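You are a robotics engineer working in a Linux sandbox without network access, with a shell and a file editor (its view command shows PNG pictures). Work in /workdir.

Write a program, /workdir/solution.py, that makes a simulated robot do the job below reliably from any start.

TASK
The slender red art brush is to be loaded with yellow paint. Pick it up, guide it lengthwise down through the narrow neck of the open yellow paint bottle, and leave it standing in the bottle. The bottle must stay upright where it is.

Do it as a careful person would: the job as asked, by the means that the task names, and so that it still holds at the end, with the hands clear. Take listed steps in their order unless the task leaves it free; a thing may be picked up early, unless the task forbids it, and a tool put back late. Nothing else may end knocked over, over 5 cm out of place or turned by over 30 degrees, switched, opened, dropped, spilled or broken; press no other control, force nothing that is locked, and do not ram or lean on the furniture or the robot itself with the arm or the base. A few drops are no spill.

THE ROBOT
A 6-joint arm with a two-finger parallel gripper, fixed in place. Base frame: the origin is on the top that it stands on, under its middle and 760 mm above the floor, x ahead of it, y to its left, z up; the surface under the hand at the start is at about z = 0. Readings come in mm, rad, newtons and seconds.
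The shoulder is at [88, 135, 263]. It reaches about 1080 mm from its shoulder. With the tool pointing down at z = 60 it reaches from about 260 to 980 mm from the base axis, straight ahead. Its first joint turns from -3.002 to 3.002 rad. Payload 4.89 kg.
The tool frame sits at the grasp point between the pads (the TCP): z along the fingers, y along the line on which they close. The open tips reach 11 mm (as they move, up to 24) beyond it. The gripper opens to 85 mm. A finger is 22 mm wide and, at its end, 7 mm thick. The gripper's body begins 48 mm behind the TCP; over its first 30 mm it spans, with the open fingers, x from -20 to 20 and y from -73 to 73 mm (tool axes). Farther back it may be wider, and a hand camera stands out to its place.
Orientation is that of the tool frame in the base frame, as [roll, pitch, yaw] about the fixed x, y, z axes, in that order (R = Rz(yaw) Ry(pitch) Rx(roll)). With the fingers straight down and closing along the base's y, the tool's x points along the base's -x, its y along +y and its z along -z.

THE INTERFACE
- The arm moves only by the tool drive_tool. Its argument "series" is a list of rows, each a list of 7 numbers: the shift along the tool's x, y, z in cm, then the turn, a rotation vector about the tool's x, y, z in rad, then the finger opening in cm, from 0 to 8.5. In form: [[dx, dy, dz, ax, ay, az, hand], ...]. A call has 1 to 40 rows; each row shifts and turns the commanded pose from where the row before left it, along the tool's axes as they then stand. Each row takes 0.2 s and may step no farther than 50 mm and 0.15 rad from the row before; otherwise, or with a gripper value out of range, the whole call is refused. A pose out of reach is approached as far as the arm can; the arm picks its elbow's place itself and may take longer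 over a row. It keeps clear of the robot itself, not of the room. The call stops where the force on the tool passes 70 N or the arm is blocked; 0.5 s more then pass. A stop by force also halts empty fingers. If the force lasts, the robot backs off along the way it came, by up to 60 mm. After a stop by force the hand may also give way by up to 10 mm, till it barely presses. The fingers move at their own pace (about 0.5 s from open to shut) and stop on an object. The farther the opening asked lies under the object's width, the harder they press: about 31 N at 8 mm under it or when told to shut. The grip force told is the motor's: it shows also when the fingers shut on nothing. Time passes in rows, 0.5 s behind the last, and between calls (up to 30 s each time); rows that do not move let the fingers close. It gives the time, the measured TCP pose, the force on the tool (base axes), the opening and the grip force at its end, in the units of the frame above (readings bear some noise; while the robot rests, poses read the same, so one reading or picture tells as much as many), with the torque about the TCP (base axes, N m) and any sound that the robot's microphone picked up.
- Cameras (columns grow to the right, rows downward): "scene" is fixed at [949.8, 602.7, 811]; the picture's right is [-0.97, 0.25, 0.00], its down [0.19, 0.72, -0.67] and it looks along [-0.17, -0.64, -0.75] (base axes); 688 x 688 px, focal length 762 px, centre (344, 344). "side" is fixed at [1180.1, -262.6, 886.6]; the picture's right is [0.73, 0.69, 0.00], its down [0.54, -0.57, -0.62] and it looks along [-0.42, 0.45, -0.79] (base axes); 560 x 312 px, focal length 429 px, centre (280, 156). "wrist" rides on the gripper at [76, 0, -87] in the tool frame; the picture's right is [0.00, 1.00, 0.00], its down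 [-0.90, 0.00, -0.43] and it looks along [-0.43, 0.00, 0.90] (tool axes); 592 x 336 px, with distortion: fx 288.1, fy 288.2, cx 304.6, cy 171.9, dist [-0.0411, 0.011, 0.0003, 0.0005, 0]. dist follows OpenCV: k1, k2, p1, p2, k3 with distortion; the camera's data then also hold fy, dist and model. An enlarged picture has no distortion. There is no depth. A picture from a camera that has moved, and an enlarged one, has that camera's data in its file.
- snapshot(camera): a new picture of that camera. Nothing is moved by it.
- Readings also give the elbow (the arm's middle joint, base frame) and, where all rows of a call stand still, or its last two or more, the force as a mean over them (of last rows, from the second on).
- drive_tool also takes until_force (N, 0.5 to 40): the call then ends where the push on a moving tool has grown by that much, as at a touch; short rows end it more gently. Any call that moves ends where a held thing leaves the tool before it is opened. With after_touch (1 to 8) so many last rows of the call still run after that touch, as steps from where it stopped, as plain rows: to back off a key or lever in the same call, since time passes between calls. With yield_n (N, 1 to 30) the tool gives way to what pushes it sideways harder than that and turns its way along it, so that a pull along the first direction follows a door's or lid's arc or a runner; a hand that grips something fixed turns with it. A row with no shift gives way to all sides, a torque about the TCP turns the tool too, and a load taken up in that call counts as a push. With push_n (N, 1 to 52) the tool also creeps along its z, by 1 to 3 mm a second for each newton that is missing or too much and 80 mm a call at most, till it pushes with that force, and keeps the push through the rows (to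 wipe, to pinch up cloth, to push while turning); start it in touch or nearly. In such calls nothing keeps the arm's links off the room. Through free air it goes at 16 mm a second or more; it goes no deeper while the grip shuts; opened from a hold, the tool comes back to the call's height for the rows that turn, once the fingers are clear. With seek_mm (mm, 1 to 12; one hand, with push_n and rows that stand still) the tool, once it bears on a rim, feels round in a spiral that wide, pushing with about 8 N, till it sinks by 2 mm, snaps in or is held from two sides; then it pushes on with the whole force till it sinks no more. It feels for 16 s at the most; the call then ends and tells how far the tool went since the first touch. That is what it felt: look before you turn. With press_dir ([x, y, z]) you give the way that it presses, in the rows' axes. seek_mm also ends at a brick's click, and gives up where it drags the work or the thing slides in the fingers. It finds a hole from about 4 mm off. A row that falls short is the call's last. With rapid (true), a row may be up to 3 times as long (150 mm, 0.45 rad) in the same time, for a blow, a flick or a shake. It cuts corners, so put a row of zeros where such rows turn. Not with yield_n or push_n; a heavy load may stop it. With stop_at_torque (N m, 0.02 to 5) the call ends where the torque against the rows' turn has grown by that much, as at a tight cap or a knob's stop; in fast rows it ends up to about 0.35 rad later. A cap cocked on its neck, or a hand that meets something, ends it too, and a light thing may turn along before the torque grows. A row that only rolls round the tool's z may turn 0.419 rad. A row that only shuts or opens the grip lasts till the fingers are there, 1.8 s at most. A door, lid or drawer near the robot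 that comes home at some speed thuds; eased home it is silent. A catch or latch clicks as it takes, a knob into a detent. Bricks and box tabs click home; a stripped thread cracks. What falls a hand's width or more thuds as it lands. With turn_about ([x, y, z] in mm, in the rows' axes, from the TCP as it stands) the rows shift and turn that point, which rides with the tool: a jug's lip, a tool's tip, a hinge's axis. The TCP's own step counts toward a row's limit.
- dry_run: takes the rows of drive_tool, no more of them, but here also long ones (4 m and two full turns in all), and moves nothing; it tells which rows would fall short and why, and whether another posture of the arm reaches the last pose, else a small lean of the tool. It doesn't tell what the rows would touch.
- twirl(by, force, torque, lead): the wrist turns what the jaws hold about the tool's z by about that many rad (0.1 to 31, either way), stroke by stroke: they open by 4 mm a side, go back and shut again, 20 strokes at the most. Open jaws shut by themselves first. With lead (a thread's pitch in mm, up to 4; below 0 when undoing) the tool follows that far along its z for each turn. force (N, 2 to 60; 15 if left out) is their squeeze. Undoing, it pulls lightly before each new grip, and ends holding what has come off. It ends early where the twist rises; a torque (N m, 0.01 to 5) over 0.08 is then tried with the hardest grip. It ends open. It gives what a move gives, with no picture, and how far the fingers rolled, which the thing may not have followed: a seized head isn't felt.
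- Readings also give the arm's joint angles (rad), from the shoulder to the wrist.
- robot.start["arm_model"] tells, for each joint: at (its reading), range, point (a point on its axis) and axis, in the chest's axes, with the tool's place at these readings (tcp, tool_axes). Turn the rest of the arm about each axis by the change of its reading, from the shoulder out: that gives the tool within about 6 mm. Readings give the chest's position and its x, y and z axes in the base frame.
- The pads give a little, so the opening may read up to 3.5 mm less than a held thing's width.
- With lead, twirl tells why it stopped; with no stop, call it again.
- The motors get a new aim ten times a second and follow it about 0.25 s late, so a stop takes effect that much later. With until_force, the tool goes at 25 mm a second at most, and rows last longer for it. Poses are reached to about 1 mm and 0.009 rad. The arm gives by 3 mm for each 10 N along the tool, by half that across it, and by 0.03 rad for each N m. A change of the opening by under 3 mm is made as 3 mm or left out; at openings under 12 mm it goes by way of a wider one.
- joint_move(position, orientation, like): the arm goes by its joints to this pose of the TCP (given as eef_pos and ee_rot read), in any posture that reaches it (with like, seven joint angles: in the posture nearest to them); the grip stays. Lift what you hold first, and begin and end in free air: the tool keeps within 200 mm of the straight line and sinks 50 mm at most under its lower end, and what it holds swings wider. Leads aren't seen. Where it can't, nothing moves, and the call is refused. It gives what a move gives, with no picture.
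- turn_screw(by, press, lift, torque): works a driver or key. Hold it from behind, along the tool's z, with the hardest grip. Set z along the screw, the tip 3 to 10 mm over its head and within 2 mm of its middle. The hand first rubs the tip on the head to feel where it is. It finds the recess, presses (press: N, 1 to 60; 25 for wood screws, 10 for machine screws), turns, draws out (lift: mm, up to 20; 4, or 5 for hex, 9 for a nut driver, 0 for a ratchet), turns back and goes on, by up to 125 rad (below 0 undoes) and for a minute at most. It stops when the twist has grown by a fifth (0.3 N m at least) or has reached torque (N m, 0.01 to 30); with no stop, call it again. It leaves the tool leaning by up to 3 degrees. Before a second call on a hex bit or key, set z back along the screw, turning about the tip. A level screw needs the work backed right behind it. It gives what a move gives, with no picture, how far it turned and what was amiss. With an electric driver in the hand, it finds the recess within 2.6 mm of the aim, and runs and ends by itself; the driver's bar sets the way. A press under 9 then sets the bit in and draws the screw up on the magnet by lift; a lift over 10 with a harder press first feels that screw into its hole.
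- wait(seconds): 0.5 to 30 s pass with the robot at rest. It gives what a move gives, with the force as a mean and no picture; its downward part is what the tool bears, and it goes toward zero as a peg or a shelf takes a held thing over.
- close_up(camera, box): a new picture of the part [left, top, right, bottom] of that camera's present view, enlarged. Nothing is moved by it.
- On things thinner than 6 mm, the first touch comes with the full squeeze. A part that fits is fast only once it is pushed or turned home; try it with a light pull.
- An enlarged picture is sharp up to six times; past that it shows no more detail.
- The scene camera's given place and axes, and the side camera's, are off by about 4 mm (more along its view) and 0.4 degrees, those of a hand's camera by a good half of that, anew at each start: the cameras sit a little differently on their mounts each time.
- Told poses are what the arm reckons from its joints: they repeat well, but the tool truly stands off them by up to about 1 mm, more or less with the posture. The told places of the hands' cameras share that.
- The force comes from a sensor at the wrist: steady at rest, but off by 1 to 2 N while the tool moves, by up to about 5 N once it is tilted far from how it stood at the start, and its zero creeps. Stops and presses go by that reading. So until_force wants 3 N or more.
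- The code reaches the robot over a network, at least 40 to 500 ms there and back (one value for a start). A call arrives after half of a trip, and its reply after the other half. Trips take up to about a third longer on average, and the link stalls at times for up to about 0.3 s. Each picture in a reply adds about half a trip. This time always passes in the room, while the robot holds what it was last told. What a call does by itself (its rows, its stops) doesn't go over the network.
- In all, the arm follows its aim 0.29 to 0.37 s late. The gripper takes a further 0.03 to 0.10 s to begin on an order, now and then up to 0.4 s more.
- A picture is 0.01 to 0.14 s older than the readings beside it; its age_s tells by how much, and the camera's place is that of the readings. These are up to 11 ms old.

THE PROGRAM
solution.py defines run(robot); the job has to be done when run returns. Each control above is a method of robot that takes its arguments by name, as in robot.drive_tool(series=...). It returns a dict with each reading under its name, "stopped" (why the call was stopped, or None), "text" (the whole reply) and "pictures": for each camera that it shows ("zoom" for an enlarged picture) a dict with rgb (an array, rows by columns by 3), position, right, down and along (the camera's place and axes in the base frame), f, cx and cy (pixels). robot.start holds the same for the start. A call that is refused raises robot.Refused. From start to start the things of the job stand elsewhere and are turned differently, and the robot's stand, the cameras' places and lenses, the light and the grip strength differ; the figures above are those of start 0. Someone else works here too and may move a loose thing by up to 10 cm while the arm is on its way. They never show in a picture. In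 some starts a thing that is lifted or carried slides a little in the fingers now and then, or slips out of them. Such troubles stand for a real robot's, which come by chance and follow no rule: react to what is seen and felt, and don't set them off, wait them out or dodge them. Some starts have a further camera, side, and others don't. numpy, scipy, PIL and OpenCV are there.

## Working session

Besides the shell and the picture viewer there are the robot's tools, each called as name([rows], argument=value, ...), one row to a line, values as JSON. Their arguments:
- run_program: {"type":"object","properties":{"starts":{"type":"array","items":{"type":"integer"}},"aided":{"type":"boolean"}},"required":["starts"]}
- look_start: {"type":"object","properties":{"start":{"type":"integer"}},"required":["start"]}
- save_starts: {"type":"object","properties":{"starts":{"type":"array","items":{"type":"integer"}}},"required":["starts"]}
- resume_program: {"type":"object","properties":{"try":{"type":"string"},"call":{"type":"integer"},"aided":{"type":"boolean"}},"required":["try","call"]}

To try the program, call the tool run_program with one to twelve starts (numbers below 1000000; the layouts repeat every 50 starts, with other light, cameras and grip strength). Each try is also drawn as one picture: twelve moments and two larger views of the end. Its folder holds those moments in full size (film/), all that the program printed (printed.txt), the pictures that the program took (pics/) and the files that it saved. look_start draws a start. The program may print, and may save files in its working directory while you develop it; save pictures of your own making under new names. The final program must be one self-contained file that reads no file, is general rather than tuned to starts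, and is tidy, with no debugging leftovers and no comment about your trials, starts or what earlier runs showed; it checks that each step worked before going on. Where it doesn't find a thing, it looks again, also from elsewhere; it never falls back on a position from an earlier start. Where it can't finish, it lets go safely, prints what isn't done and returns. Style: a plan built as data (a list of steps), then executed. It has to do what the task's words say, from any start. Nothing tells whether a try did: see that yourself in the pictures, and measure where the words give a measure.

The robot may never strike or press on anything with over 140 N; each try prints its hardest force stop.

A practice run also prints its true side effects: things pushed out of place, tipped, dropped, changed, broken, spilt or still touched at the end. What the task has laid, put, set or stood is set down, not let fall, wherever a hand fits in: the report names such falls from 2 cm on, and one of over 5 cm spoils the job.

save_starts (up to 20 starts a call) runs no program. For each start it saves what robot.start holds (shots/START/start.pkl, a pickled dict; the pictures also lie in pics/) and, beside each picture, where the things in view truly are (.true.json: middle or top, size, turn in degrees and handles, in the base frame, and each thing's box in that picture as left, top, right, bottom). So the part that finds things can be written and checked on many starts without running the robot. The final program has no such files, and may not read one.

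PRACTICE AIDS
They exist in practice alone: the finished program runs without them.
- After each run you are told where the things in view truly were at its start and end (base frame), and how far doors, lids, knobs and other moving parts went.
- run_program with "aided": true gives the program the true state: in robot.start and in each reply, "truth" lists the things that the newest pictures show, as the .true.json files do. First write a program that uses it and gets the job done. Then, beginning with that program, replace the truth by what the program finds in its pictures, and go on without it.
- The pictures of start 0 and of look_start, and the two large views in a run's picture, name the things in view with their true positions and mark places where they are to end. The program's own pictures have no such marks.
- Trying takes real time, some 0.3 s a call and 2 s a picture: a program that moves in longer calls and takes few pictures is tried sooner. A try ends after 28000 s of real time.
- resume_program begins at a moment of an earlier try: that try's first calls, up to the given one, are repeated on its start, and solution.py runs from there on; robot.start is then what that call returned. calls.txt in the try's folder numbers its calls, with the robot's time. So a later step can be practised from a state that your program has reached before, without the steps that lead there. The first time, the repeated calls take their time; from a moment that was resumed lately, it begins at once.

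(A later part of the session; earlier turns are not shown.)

View /workdir/pics/m_scene0.png

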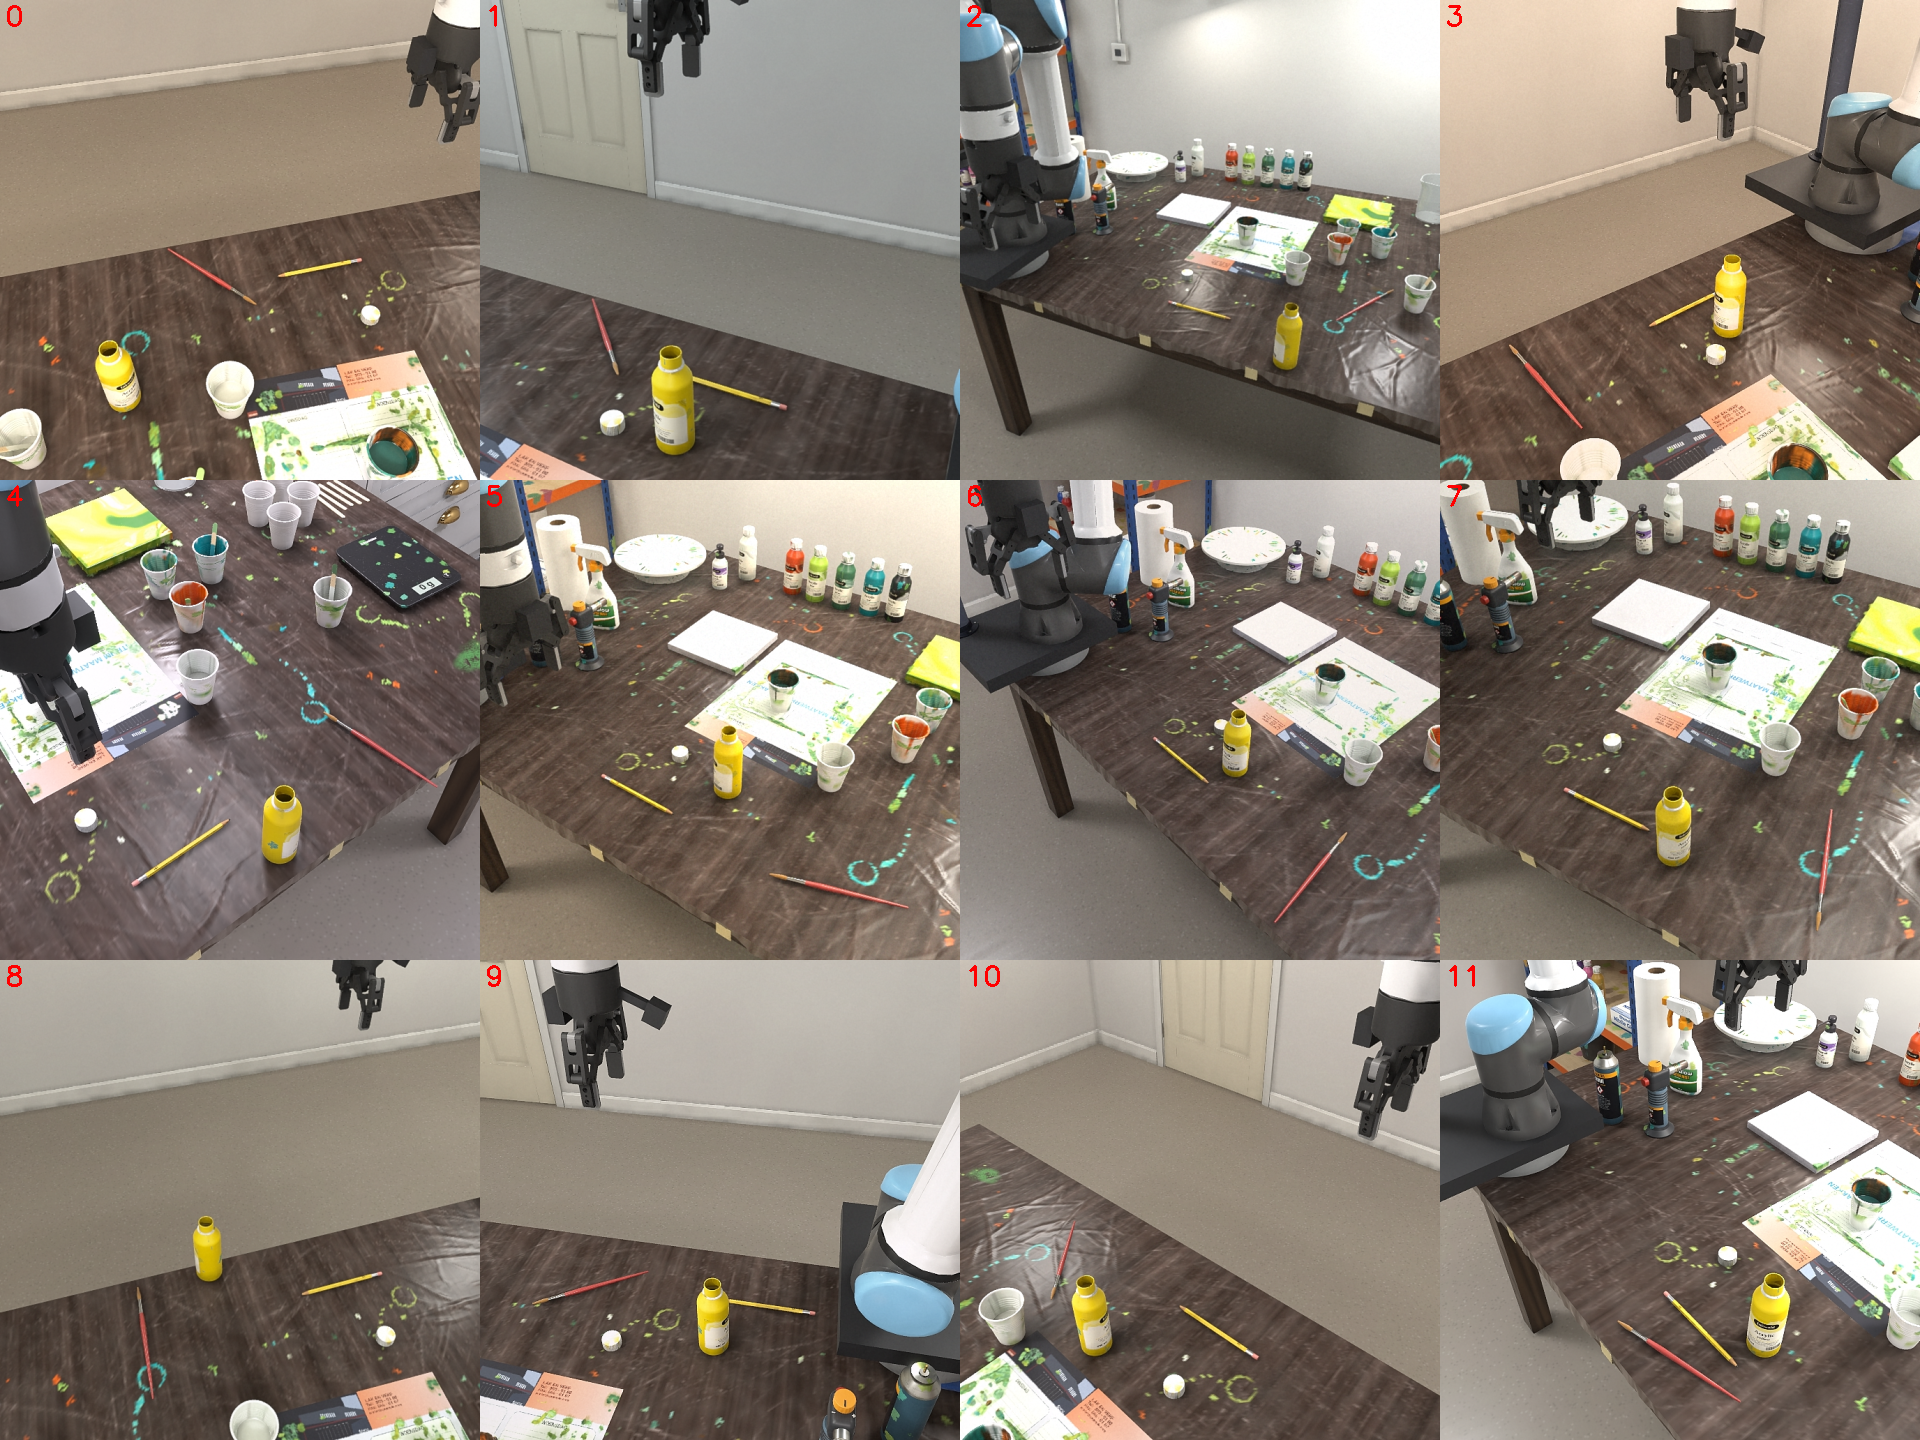

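View /workdir/pics/m_scene1.png

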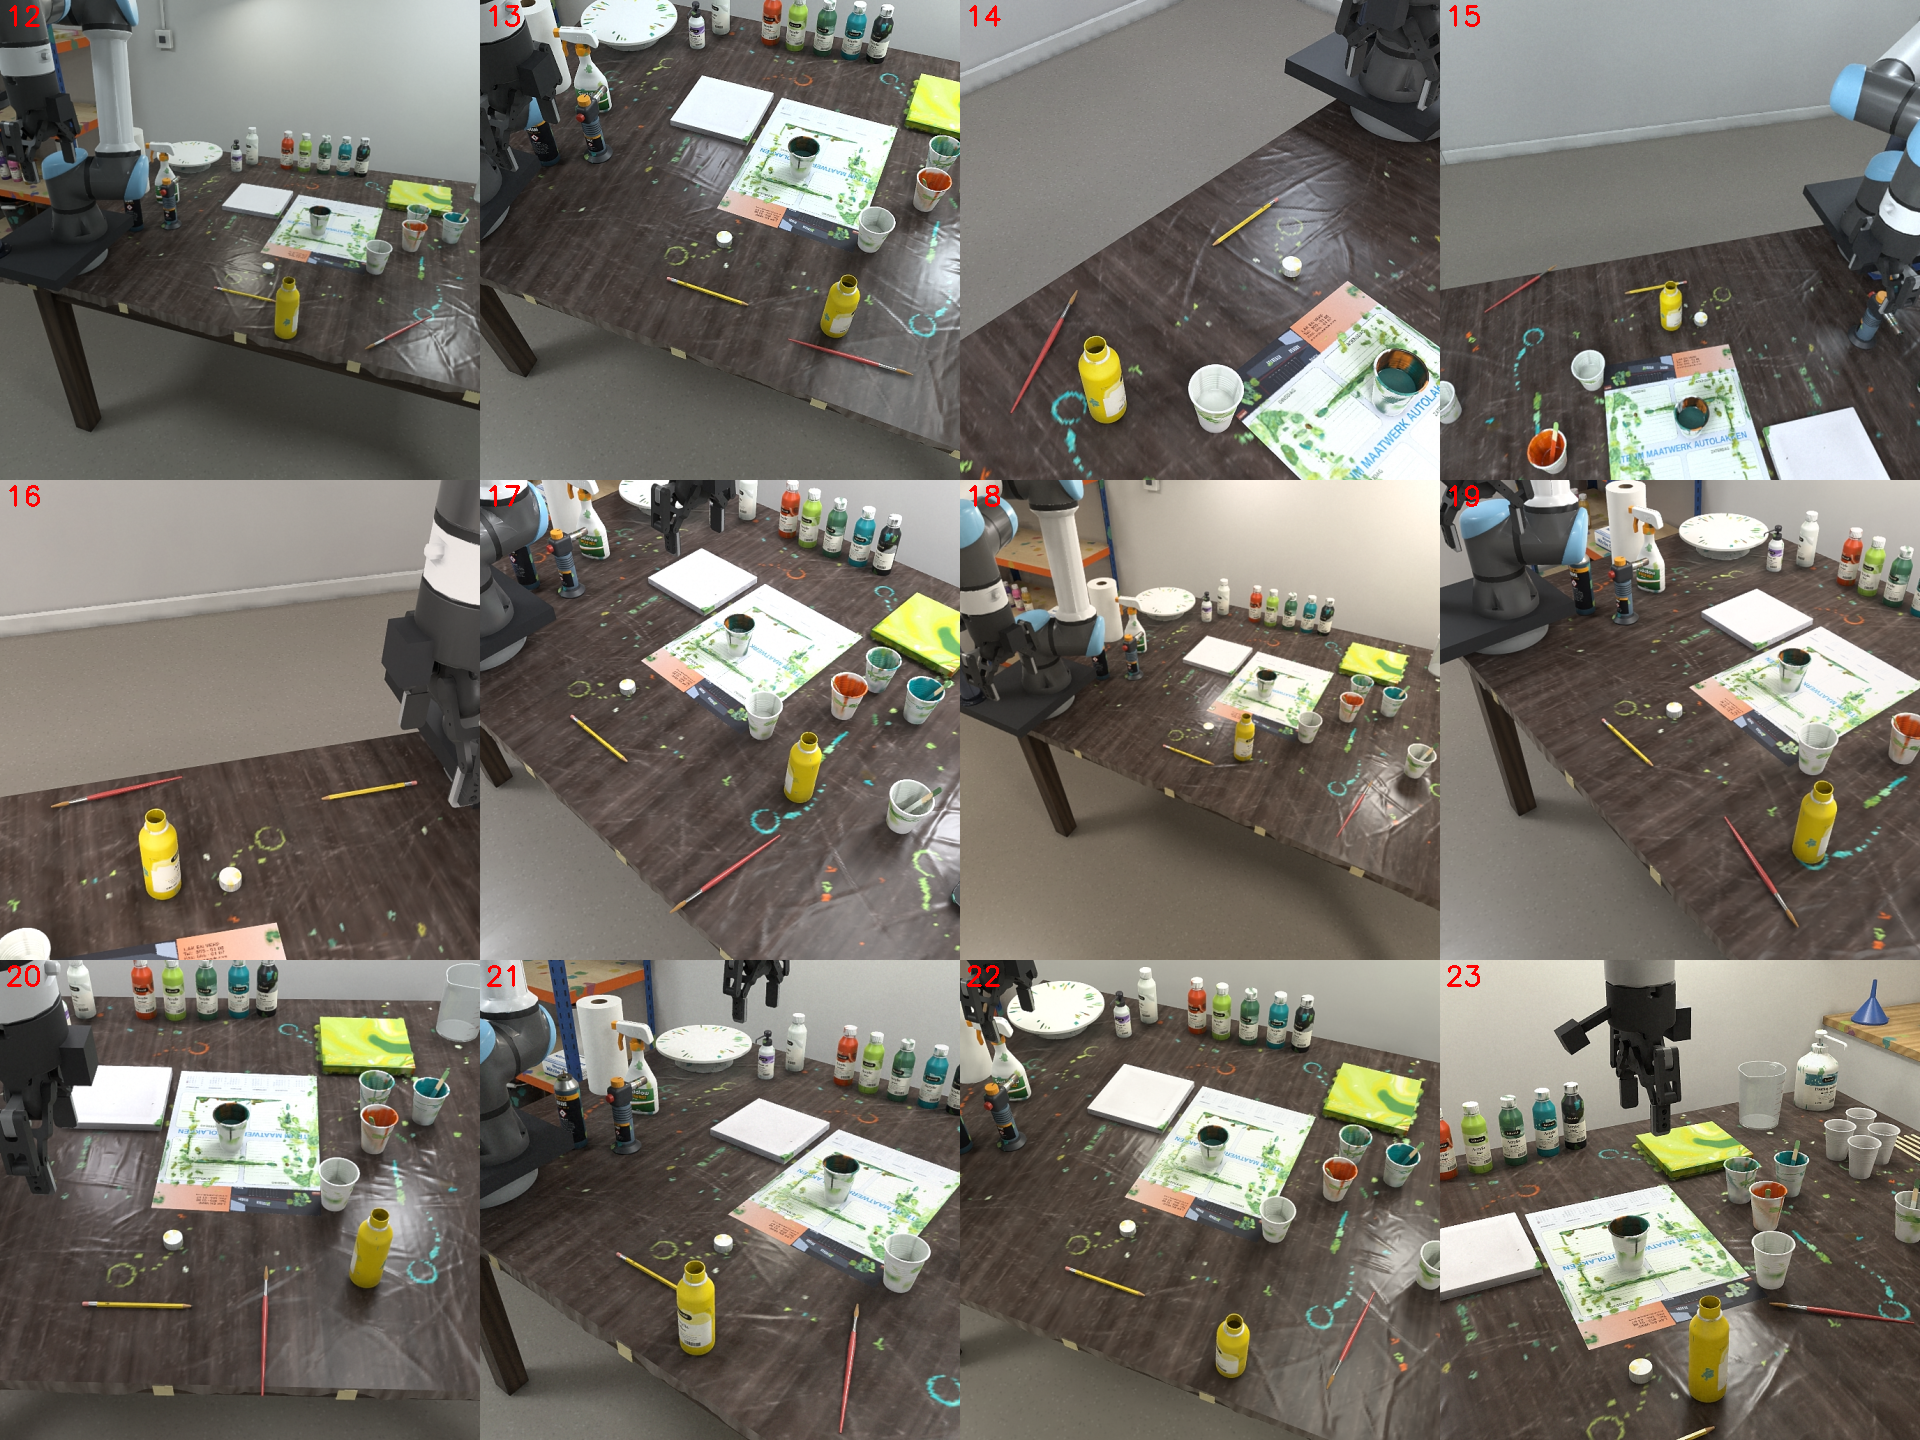

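View /workdir/pics/m_wrist0.png

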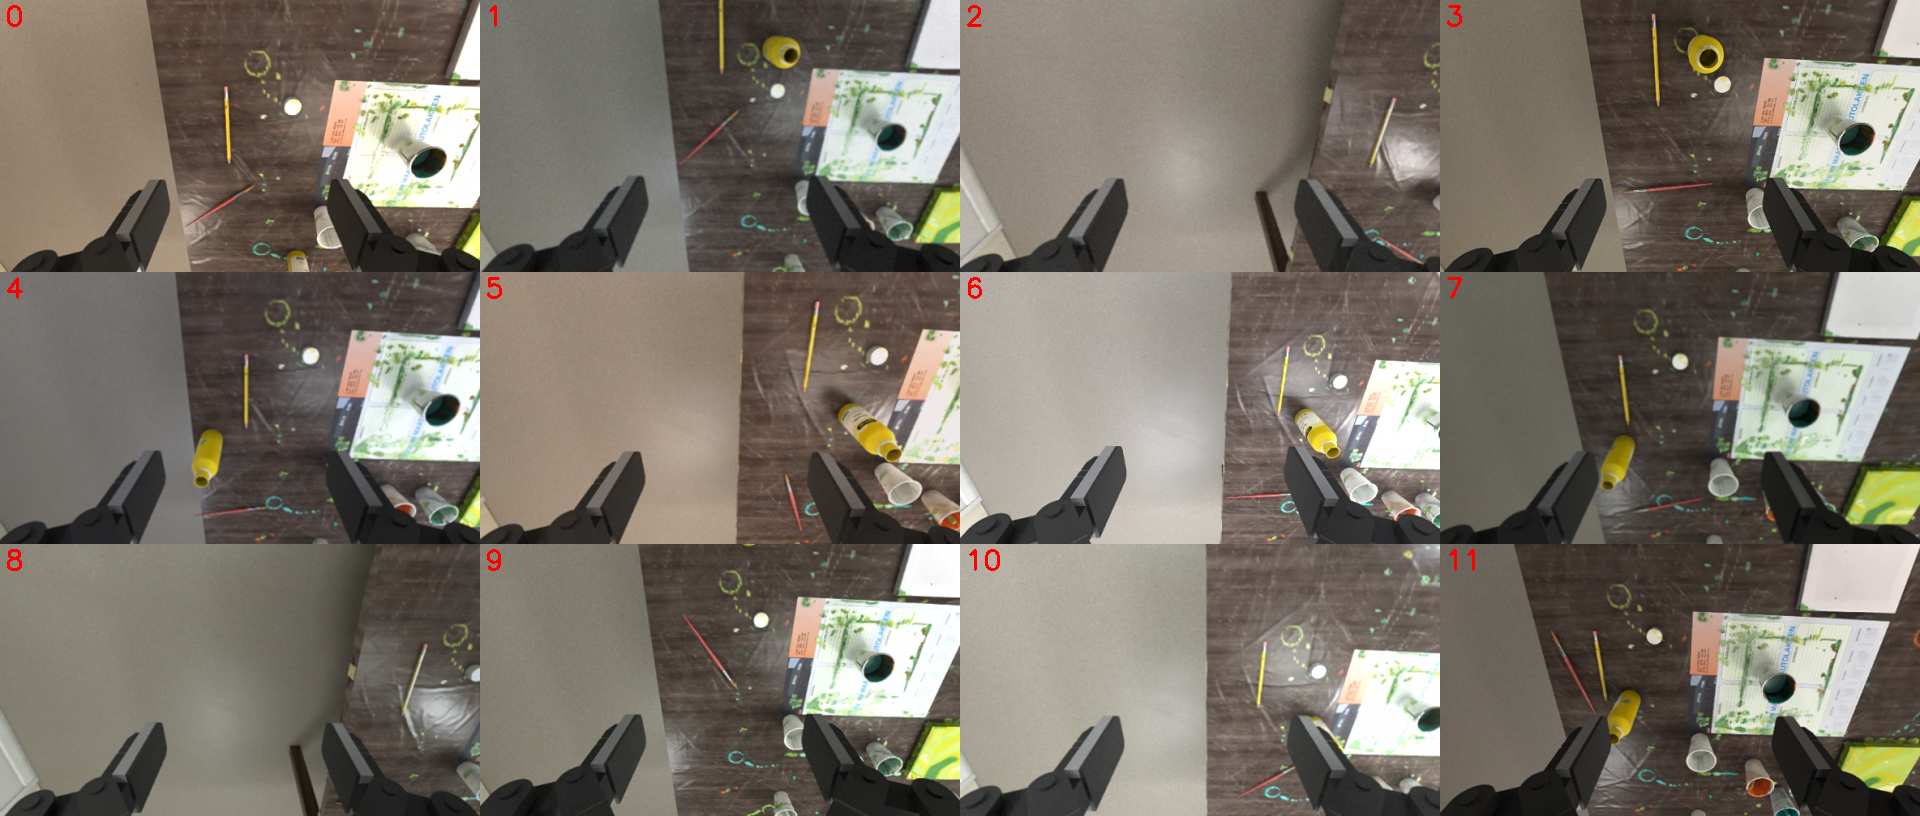

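```bash
cd /workdir; mkdir -p dev; cat > dev/base.py <<'E'
import numpy as np, pickle
from scipy.spatial.transform import Rotation as Rot
UP=np.array([0,0,1.])
def frame(az,lean):
    h=np.array([np.cos(az),np.sin(az),0.])
    x=np.cos(lean)*h+np.sin(lean)*UP
    z=np.sin(lean)*h-np.cos(lean)*UP
    return np.column_stack([x,np.cross(z,x),z])
class H:
    def __init__(s,robot):
        s.r=robot; s.last=robot.start; s.open=robot.start['grip_width']; s.open=min(s.open,85); s.n=0
    @property
    def p(s): return np.array(s.last['eef_pos'],float)
    @property
    def R(s): return Rot.from_euler('xyz',s.last['ee_rot']).as_matrix()
    def rows(s,poses,step=40,turn=0.13):
        p,R=s.p,s.R; out=[]
        for P,Q in poses:
            rv=Rot.from_matrix(R.T@Q).as_rotvec(); d=np.array(P)-p
            n=int(max(1,np.ceil(np.linalg.norm(d)/step),np.ceil(np.linalg.norm(rv)/turn)))
            for i in range(n):
                out.append([*(R.T@d/n/10),*(rv/n),s.open/10]); R=R@Rot.from_rotvec(rv/n).as_matrix()
            p=np.array(P,float)
        return [[float(v) for v in r] for r in out]
    def go(s,poses,step=40,**k):
        rows=s.rows(poses,step)
        for i in range(0,len(rows),40):
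            s.last=s.r.drive_tool(series=rows[i:i+40],**k)
            if s.last['stopped']: break
        P,Q=poses[-1]
        print('go',np.round(P,1),'->',s.last['eef_pos'],s.last['ee_rot'],'rerr %.4f'%np.linalg.norm(Rot.from_matrix(s.R.T@Q).as_rotvec()),s.last['stopped'],s.last['ft_force'],s.last['grip_width'],s.last['joint angles'],list(s.last['pictures']))
    def grip(s,w):
        s.open=w; s.last=s.r.drive_tool(series=[[0,0,0,0,0,0,w/10]]*2)
        print('grip',w,s.last['grip_width'],s.last['finger_force'],s.last['ft_force'],s.last['eef_pos'])
    def snap(s,c,name):
        r=s.r.snapshot(camera=c); pickle.dump(r,open(name+'.pkl','wb')); return r
    def zoom(s,c,pic,P,half,name):
        d=np.array(P)-pic['position']; z=d@pic['along']
        u=pic['cx']+pic['f']*(d@pic['right'])/z; v=pic['cy']+pic['f']*(d@pic['down'])/z; h=half*pic['f']/z
        hh,ww=pic['rgb'].shape[:2]
        box=[int(max(0,u-h)),int(max(0,v-h)),int(min(ww,u+h)),int(min(hh,v+h))]
        r=s.r.close_up(camera=c,box=box); pickle.dump(r,open(name+'.pkl','wb'))
        print(name,box,{k:(v if k!='rgb' else v.shape) for k,v in r['pictures']['zoom'].items()})
        return r
def thing(rep,n): return [t for t in rep['truth'] if t['name']==n][0]
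E
cat > dev/e1.py <<'E'
def run(robot):
    h=H(robot); st=robot.start
    b=thing(st,'art brush'); o=thing(st,'yellow paint bottle')
    B=np.array(b['centre']); O=np.array(o['centre']); yaw=np.radians(b['yaw']); d=np.array([np.cos(yaw),np.sin(yaw),0])
    sc=st['pictures']['scene']
    h.zoom('scene',sc,O,100,'sc_bottle')
    h.zoom('scene',sc,B,130,'sc_brush')
    R=frame(np.pi,np.radians(25.5))
    R=frame(np.pi,0)
    h.go([([O[0]-60,O[1],300],R)]); print(h.last['text'])
    r=h.snap('wrist','w_bottle'); print(r['text'],r.keys())
    h.zoom('wrist',r['pictures']['wrist'],[O[0],O[1],140],50,'wz_bottle')
    g=B-d*65
    R=frame(yaw,np.radians(40))
    h.go([([g[0],g[1],300],frame(yaw,0)),([g[0],g[1],120],R)])
    r=h.snap('wrist','w_brush')
    h.zoom('wrist',r['pictures']['wrist'],B,130,'wz_brush')
    h.zoom('scene',sc,h.p-R[:,2]*70,150,'sc_hand_open')
    h.grip(22)
    h.zoom('scene',sc,h.p-R[:,2]*70,150,'sc_hand_22')
    h.go([([g[0],g[1],40],R)])
    h.go([([g[0],g[1],10],R)],step=1,until_force=3); print(h.last['text'])
    h.go([(h.p+[0,0,1.5],R)])
    h.zoom('scene',sc,h.p,50,'sc_tips')
    h.snap('wrist','w_down')
    h.grip(0)
    h.zoom('scene',sc,h.p,50,'sc_tips_shut')
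    h.go([(h.p+[0,0,100],R)])
    print(thing(h.snap('wrist','w_held'),'art brush'))
    h.go([([g[0],g[1],380],R)])
    R2=frame(np.pi,np.radians(-50))
    h.go([([O[0]-80,O[1],380],R2)])
    print(thing(h.snap('wrist','w_vert'),'art brush'))
    h.zoom('scene',sc,h.p-[0,0,60],170,'sc_vert')
    h.snap('scene','sc_all')
E
cat dev/base.py dev/e1.py > solution.py
```

```text
(no output)
```

run_program(starts=[20], aided=true)

```text
start 20: the program ran to its end; ended at 35 s after 25 calls; force stops 0; side effects: none; picture: runs/003_start20/film.png
truly, at the start (base frame, mm): art brush middle [737.0, -33.0, 5.0], turned 88.0 degrees; yellow paint bottle middle [903.0, 68.0, 77.0], turned -170.0 degrees
truly, at the end (base frame, mm): art brush middle [808.0, 25.0, 5.0], turned 78.0 degrees; yellow paint bottle middle [903.0, 68.0, 77.0], turned -170.0 degrees; white paint cup middle [865.0, 233.0, 40.0], turned 0.0 degrees; yellow paint bottle cap middle [580.0, 130.0, 9.0], turned 0.0 degrees
the row's line, as far along as the tool got [-1.1, -0.3, 1.0] 21.9 [-0.55, 0.904, 0.0, 1.449, 1.955, 0.976, 0.934] []
t: 20.7
eef_pos: [735.1, -97.7, 25.6]
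ee_rot: [-3.135, -0.703, 1.531]
ft_force: [-1.1, -0.3, 1.0]
ft_torque: [-0.05, -0.09, -0.06]
grip_width: 21.9
finger_force: 0.0
joint angles: [-0.55, 0.904, 0.0, 1.449, 1.955, 0.976, 0.934]
elbow: [349.0, -169.0, 526.1]
joints allow a turn about the tool's z of: [2.094, -4.014]
chest position: [0.1, -0.0, 262.8]
chest axes: [[1.0, 0.0, 0.0], [0.0, 1.0, 0.0], [0.0, 0.0, 1.0]]
stopped in row 17: the force on the tool changed by as much as was asked; the commanded pose now lies on the row's line, as far along as the tool got
go [735.1 -97.7  27.1] -> [734.7, -97.3, 26.6] [3.136, -0.693, 1.539] rerr 0.0067 None [-0.9, 0.4, 0.0] 21.9 [-0.55, 0.897, 0.0, 1.459, 1.972, 0.979, 0.937] []
sc_tips [325, 516, 424, 616] {'position': array([ 713. , -530.9,  823.5]), 'right': array([0.9998, 0.022 , 0.    ]), 'down': array([ 0.0162, -0.7335, -0.6795]), 'along': array([-0.015 ,  0.6793, -0.7337]), 'f': 6017.3, 'cx': 134.2, 'cy': -1183.4, 'age_s': 0.031, 'rgb': (688, 688, 3)}
grip 0 0.0 19.5 [-0.8, 0.3, 0.2] [734.8, -97.3, 26.6]
sc_tips_shut [325, 516, 424, 616] {'position': array([ 713. , -530.9,  823.5]), 'right': array([0.9998, 0.022 , 0.    ]), 'down': array([ 0.0162, -0.7335, -0.6795]), 'along': array([-0.015 ,  0.6793, -0.7337]), 'f': 6017.3, 'cx': 134.2, 'cy': -1183.4, 'age_s': 0.028, 'rgb': (688, 688, 3)}
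go [734.8 -97.3 126.6] -> [734.7, -96.4, 127.4] [3.14, -0.695, 1.532] rerr 0.0060 None [-0.8, 0.4, -0.2] 0.0 [-0.548, 0.744, 0.0, 1.438, 1.796, 0.977, 0.941] []
{'name': 'art brush', 'centre': [808.0, 25.0, 5.0], 'size': [225.0, 9.0, 10.0], 'yaw': 78.0, 'tilt': 18, 'foot_top_z': [-1.0, 11.0]}
go [734.7 -98.  380. ] -> [734.3, -98.7, 379.8] [3.138, -0.7, 1.539] rerr 0.0034 None [-0.8, -0.3, -0.3] 0.0 [-0.552, 0.541, 0.0, 1.091, 1.237, 0.976, 0.929] []
go [823.  68. 380.] -> [822.9, 68.0, 379.5] [-3.14, 0.867, 3.14] rerr 0.0064 None [-1.1, 0.1, -0.6] 0.0 [-0.113, 0.391, 0.0, 1.702, 2.958, 1.487, -0.073] []
{'name': 'art brush', 'centre': [808.0, 25.0, 5.0], 'size': [225.0, 9.0, 10.0], 'yaw': 78.0, 'tilt': 18, 'foot_top_z': [-1.0, 11.0]}
sc_vert [291, 44, 674, 428] {'position': array([ 713. , -530.9,  823.5]), 'right': array([0.9998, 0.022 , 0.    ]), 'down': array([ 0.0162, -0.7335, -0.6795]), 'along': array([-0.015 ,  0.6793, -0.7337]), 'f': 1567.0, 'cx': 95.9, 'cy': 537.5, 'age_s': 0.043, 'rgb': (688, 688, 3)}
```

```bash
cd /workdir; ls runs/003_start20 runs/003_start20/*/; cat runs/003_start20/printed.txt | cut -c1-330 | head -60; cat runs/003_start20/calls.txt | cut -c1-150
```

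```text
runs/003_start20:
calls.txt
film
film.png
pics
printed.txt
sc_all.pkl
sc_bottle.pkl
sc_brush.pkl
sc_hand_22.pkl
sc_hand_open.pkl
sc_tips.pkl
sc_tips_shut.pkl
sc_vert.pkl
solution.py
w_bottle.pkl
w_brush.pkl
w_down.pkl
w_held.pkl
w_vert.pkl
wz_bottle.pkl
wz_brush.pkl

runs/003_start20/film/:
00_0s.png
01_6s.png
02_6s.png
03_11s.png
04_16s.png
05_22s.png
06_22s.png
07_29s.png
08_34s.png
09_35s.png
10_35s.png
11_35s.png

runs/003_start20/pics/:
000_scene.json
000_scene.png
000_side.json
000_side.png
000_wrist.json
000_wrist.png
001_zoom.json
001_zoom.png
002_zoom.json
002_zoom.png
004_wrist.json
004_wrist.png
005_zoom.json
005_zoom.png
009_wrist.json
009_wrist.png
010_zoom.json
010_zoom.png
011_zoom.json
011_zoom.png
013_zoom.json
013_zoom.png
019_zoom.json
019_zoom.png
020_wrist.json
020_wrist.png
022_zoom.json
022_zoom.png
024_wrist.json
024_wrist.png
028_wrist.json
028_wrist.png
029_zoom.json
029_zoom.png
031_scene.json
031_scene.png
sc_bottle [438, 317, 622, 501] {'position': array([ 713. , -530.9,  823.5]), 'right': array([0.9998, 0.022 , 0.    ]), 'down': array([ 0.0162, -0.7335, -0.6795]), 'along': array([-0.015 ,  0.6793, -0.7337]), 'f': 3270.3, 'cx': -351.5, 'cy': 101.0, 'age_s': 0.049, 'rgb': (688, 688, 3)}
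sc_brush [255, 401, 497, 643] {'position': array([ 713. , -530.9,  823.5]), 'right': array([0.9998, 0.022 , 0.    ]), 'down': array([ 0.0162, -0.7335, -0.6795]), 'along': array([-0.015 ,  0.6793, -0.7337]), 'f': 2486.5, 'cx': 253.0, 'cy': -162.0, 'age_s': 0.041, 'rgb': (688, 688, 3)}
go [843.  68. 300.] -> [843.0, 66.6, 300.7] [-3.141, 0.0, -3.141] rerr 0.0008 None [-0.2, 0.0, -0.2] 85.2 [-0.086, 0.731, 0.0, 0.932, 1.663, 1.571, -0.086] []
t: 4.6
eef_pos: [843.0, 66.6, 300.7]
ee_rot: [-3.141, 0.0, -3.141]
ft_force: [-0.2, 0.0, -0.2]
ft_torque: [0.0, -0.04, 0.01]
grip_width: 85.2
finger_force: 0.1
joint angles: [-0.086, 0.731, 0.0, 0.932, 1.663, 1.571, -0.086]
elbow: [344.2, -17.1, 579.0]
joints allow a turn about the tool's z of: [3.142, -2.967]
chest position: [0.1, -0.0, 262.8]
chest axes: [[1.0, 0.0, 0.0], [0.0, 1.0, 0.0], [0.0, 0.0, 1.0]]
taken dict_keys(['stopped', 'text', 'taken', 'truth', 'pictures'])
wz_bottle [253, 137, 356, 239] {'position': array([767.3,  67.1, 387.2]), 'right': array([-1.5e-03,  1.0e+00,  9.0e-04]), 'down': array([0.9027, 0.001 , 0.4304]), 'along': array([ 0.4304,  0.0015, -0.9027]), 'f': 942.7, 'cx': 296.3, 'cy': 114.4, 'age_s': 0.018, 'rgb': (335, 592, 3)}
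go [734.7 -98.  120. ] -> [734.9, -96.9, 119.0] [3.138, -0.695, 1.538] rerr 0.0042 None [-1.2, -0.4, -0.1] 85.2 [-0.548, 0.757, 0.0, 1.44, 1.81, 0.977, 0.937] []
wz_brush [145, 10, 462, 327] {'position': array([734.9, -94. , 233.5]), 'right': array([ 0.9995, -0.0339,  0.002 ]), 'down': array([-0.0324, -0.9679, -0.2491]), 'along': array([ 0.0104,  0.2489, -0.9685]), 'f': 297.4, 'cx': 297.3, 'cy': 171.0, 'age_s': 0.023, 'rgb': (335, 592, 3)}
sc_hand_open [201, 352, 554, 688] {'position': array([ 713. , -530.9,  823.5]), 'right': array([0.9998, 0.022 , 0.    ]), 'down': array([ 0.0162, -0.7335, -0.6795]), 'along': array([-0.015 ,  0.6793, -0.7337]), 'f': 1704.6, 'cx': 278.7, 'cy': 17.5, 'age_s': 0.029, 'rgb': (688, 688, 3)}
grip 22 21.9 0.2 [-1.0, 0.0, 0.1] [734.9, -96.9, 118.9]
sc_hand_22 [201, 352, 554, 688] {'position': array([ 713. , -530.9,  823.5]), 'right': array([0.9998, 0.022 , 0.    ]), 'down': array([ 0.0162, -0.7335, -0.6795]), 'along': array([-0.015 ,  0.6793, -0.7337]), 'f': 1704.6, 'cx': 278.7, 'cy': 17.5, 'age_s': 0.037, 'rgb': (688, 688, 3)}
go [734.7 -98.   40. ] -> [734.7, -98.2, 39.5] [-3.133, -0.703, 1.533] rerr 0.0086 None [-0.9, 0.0, -0.2] 21.9 [-0.552, 0.883, 0.0, 1.447, 1.929, 0.976, 0.932] []
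go [734.7 -98.   10. ] -> [735.1, -97.7, 25.6] [-3.135, -0.703, 1.531] rerr 0.0070 stopped in row 17: the force on the tool changed by as much as was asked; the commanded pose now lies on the row's line, as far along as the tool got [-1.1, -0.3, 1.0] 21.9 [-0.55, 0.904, 0.0, 1.449, 1.955, 0.976, 0.934] []
t: 20.7
eef_pos: [735.1, -97.7, 25.6]
ee_rot: [-3.135, -0.703, 1.531]
ft_force: [-1.1, -0.3, 1.0]
ft_torque: [-0.05, -0.09, -0.06]
grip_width: 21.9
finger_force: 0.0
joint angles: [-0.55, 0.904, 0.0, 1.449, 1.955, 0.976, 0.934]
elbow: [349.0, -169.0, 526.1]
joints allow a turn about the tool's z of: [2.094, -4.014]
chest position: [0.1, -0.0, 262.8]
chest axes: [[1.0, 0.0, 0.0], [0.0, 1.0, 0.0], [0.0, 0.0, 1.0]]
stopped in row 17: the force on the tool changed by as much as was asked; the commanded pose now lies on the row's line, as far along as the tool got
go [735.1 -97.7  27.1] -> [734.7, -97.3, 26.6] [3.136, -0.693, 1.539] rerr 0.0067 None [-0.9, 0.4, 0.0] 21.9 [-0.55, 0.897, 0.0, 1.459, 1.972, 0.979, 0.937] []
sc_tips [325, 516, 424, 616] {'position': array([ 713. , -530.9,  823.5]), 'right': array([0.9998, 0.022 , 0.    ]), 'down': array([ 0.0162, -0.7335, -0.6795]), 'along': array([-0.015 ,  0.6793, -0.7337]), 'f': 6017.3, 'cx': 134.2, 'cy': -1183.4, 'age_s': 0.031, 'rgb': (688, 688, 3)}
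grip 0 0.0 19.5 [-0.8, 0.3, 0.2] [734.8, -97.3, 26.6]
sc_tips_shut [325, 516, 424, 616] {'position': array([ 713. , -530.9,  823.5]), 'right': array([0.9998, 0.022 , 0.    ]), 'down': array([ 0.0162, -0.7335, -0.6795]), 'along': array([-0.015 ,  0.6793, -0.7337]), 'f': 6017.3, 'cx': 134.2, 'cy': -1183.4, 'age_s': 0.028, 'rgb': (688, 688, 3)}
go [734.8 -97.3 126.6] -> [734.7, -96.4, 127.4] [3.14, -0.695, 1.532] rerr 0.0060 None [-0.8, 0.4, -0.2] 0.0 [-0.548, 0.744, 0.0, 1.438, 1.796, 0.977, 0.941] []
{'name': 'art brush', 'centre': [808.0, 25.0, 5.0], 'size': [225.0, 9.0, 10.0], 'yaw': 78.0, 'tilt': 18, 'foot_top_z': [-1.0, 11.0]}
go [734.7 -98.  380. ] -> [734.3, -98.7, 379.8] [3.138, -0.7, 1.539] rerr 0.0034 None [-0.8, -0.3, -0.3] 0.0 [-0.552, 0.541, 0.0, 1.091, 1.237, 0.976, 0.929] []
go [823.  68. 380.] -> [822.9, 68.0, 379.5] [-3.14, 0.867, 3.14] rerr 0.0064 None [-1.1, 0.1, -0.6] 0.0 [-0.113, 0.391, 0.0, 1.702, 2.958, 1.487, -0.073] []
{'name': 'art brush', 'centre': [808.0, 25.0, 5.0], 'size': [225.0, 9.0, 10.0], 'yaw': 78.0, 'tilt': 18, 'foot_top_z': [-1.0, 11.0]}
sc_vert [291, 44, 674, 428] {'position': array([ 713. , -530.9,  823.5]), 'right': array([0.9998, 0.022 , 0.    ]), 'down': array([ 0.0162, -0.7335, -0.6795]), 'along': array([-0.015 ,  0.6793, -0.7337]), 'f': 1567.0, 'cx': 95.9, 'cy': 537.5, 'age_s': 0.043, 'rgb': (688, 688, 3)}
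1 0.2 s close_up
2 0.7 s close_up
3 4.6 s drive_tool
4 4.9 s snapshot
5 5.5 s close_up
6 11.2 s drive_tool
7 11.5 s snapshot
8 11.9 s close_up
9 12.5 s close_up
10 14.4 s drive_tool
11 14.8 s close_up
12 16.4 s drive_tool
13 20.7 s drive_tool
14 21.8 s drive_tool
15 22.2 s close_up
16 22.7 s snapshot
17 24.3 s drive_tool
18 24.6 s close_up
19 26.4 s drive_tool
20 26.7 s snapshot
21 29.1 s drive_tool
22 33.4 s drive_tool
23 33.7 s snapshot
24 34.1 s close_up
25 34.5 s snapshot
```

View /workdir/runs/003_start20/film.png

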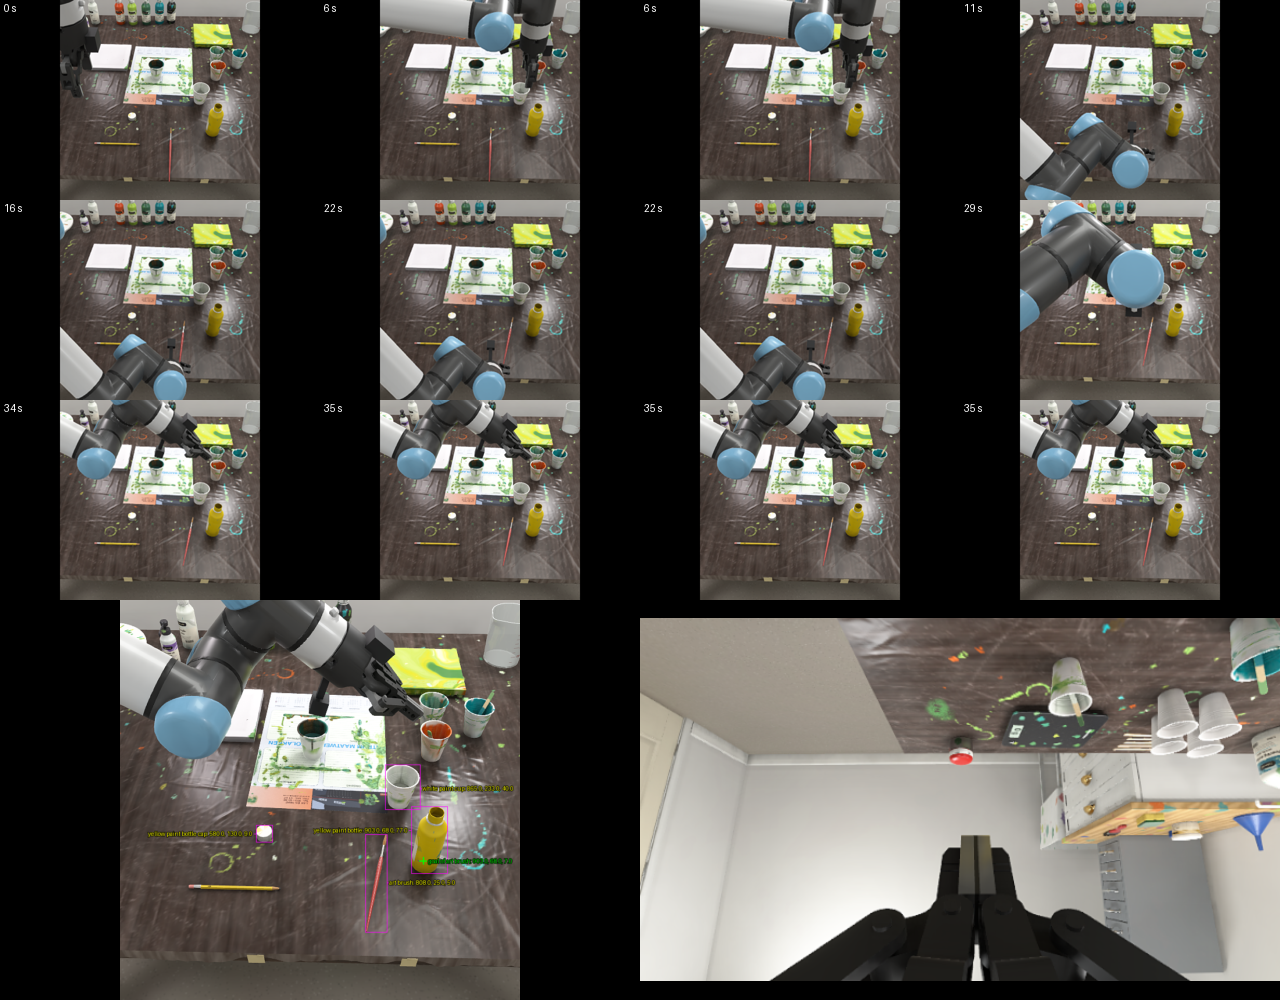

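```bash
cd /workdir; cat > dev/mont.py <<'E'
import sys,cv2,numpy as np
out=sys.argv[1]; cols=int(sys.argv[2]); W=int(sys.argv[3]); fs=sys.argv[4:]
ims=[]
for f in fs:
    im=cv2.imread(f); s=W/im.shape[1]; im=cv2.resize(im,None,fx=s,fy=s,interpolation=cv2.INTER_AREA if s<1 else cv2.INTER_CUBIC)
    cv2.putText(im,'/'.join(f.split('/')[-3:])[-34:],(4,14),0,0.45,(0,255,0),1); ims.append(im)
rows=[]
for i in range(0,len(ims),cols):
    r=ims[i:i+cols]; h=max(x.shape[0] for x in r)
    row=np.zeros((h,W*cols,3),np.uint8)
    for k,x in enumerate(r): row[:x.shape[0],k*W:k*W+x.shape[1]]=x[:,:W]
    rows.append(row)
cv2.imwrite(out,np.vstack(rows))
E
P=runs/003_start20/pics; python3 dev/mont.py pics/a.png 3 600 $P/001_zoom.png $P/002_zoom.png $P/029_zoom.png $P/004_wrist.png $P/005_zoom.png $P/009_wrist.png $P/020_wrist.png $P/024_wrist.png $P/010_zoom.png
```

```text
(no output)
```

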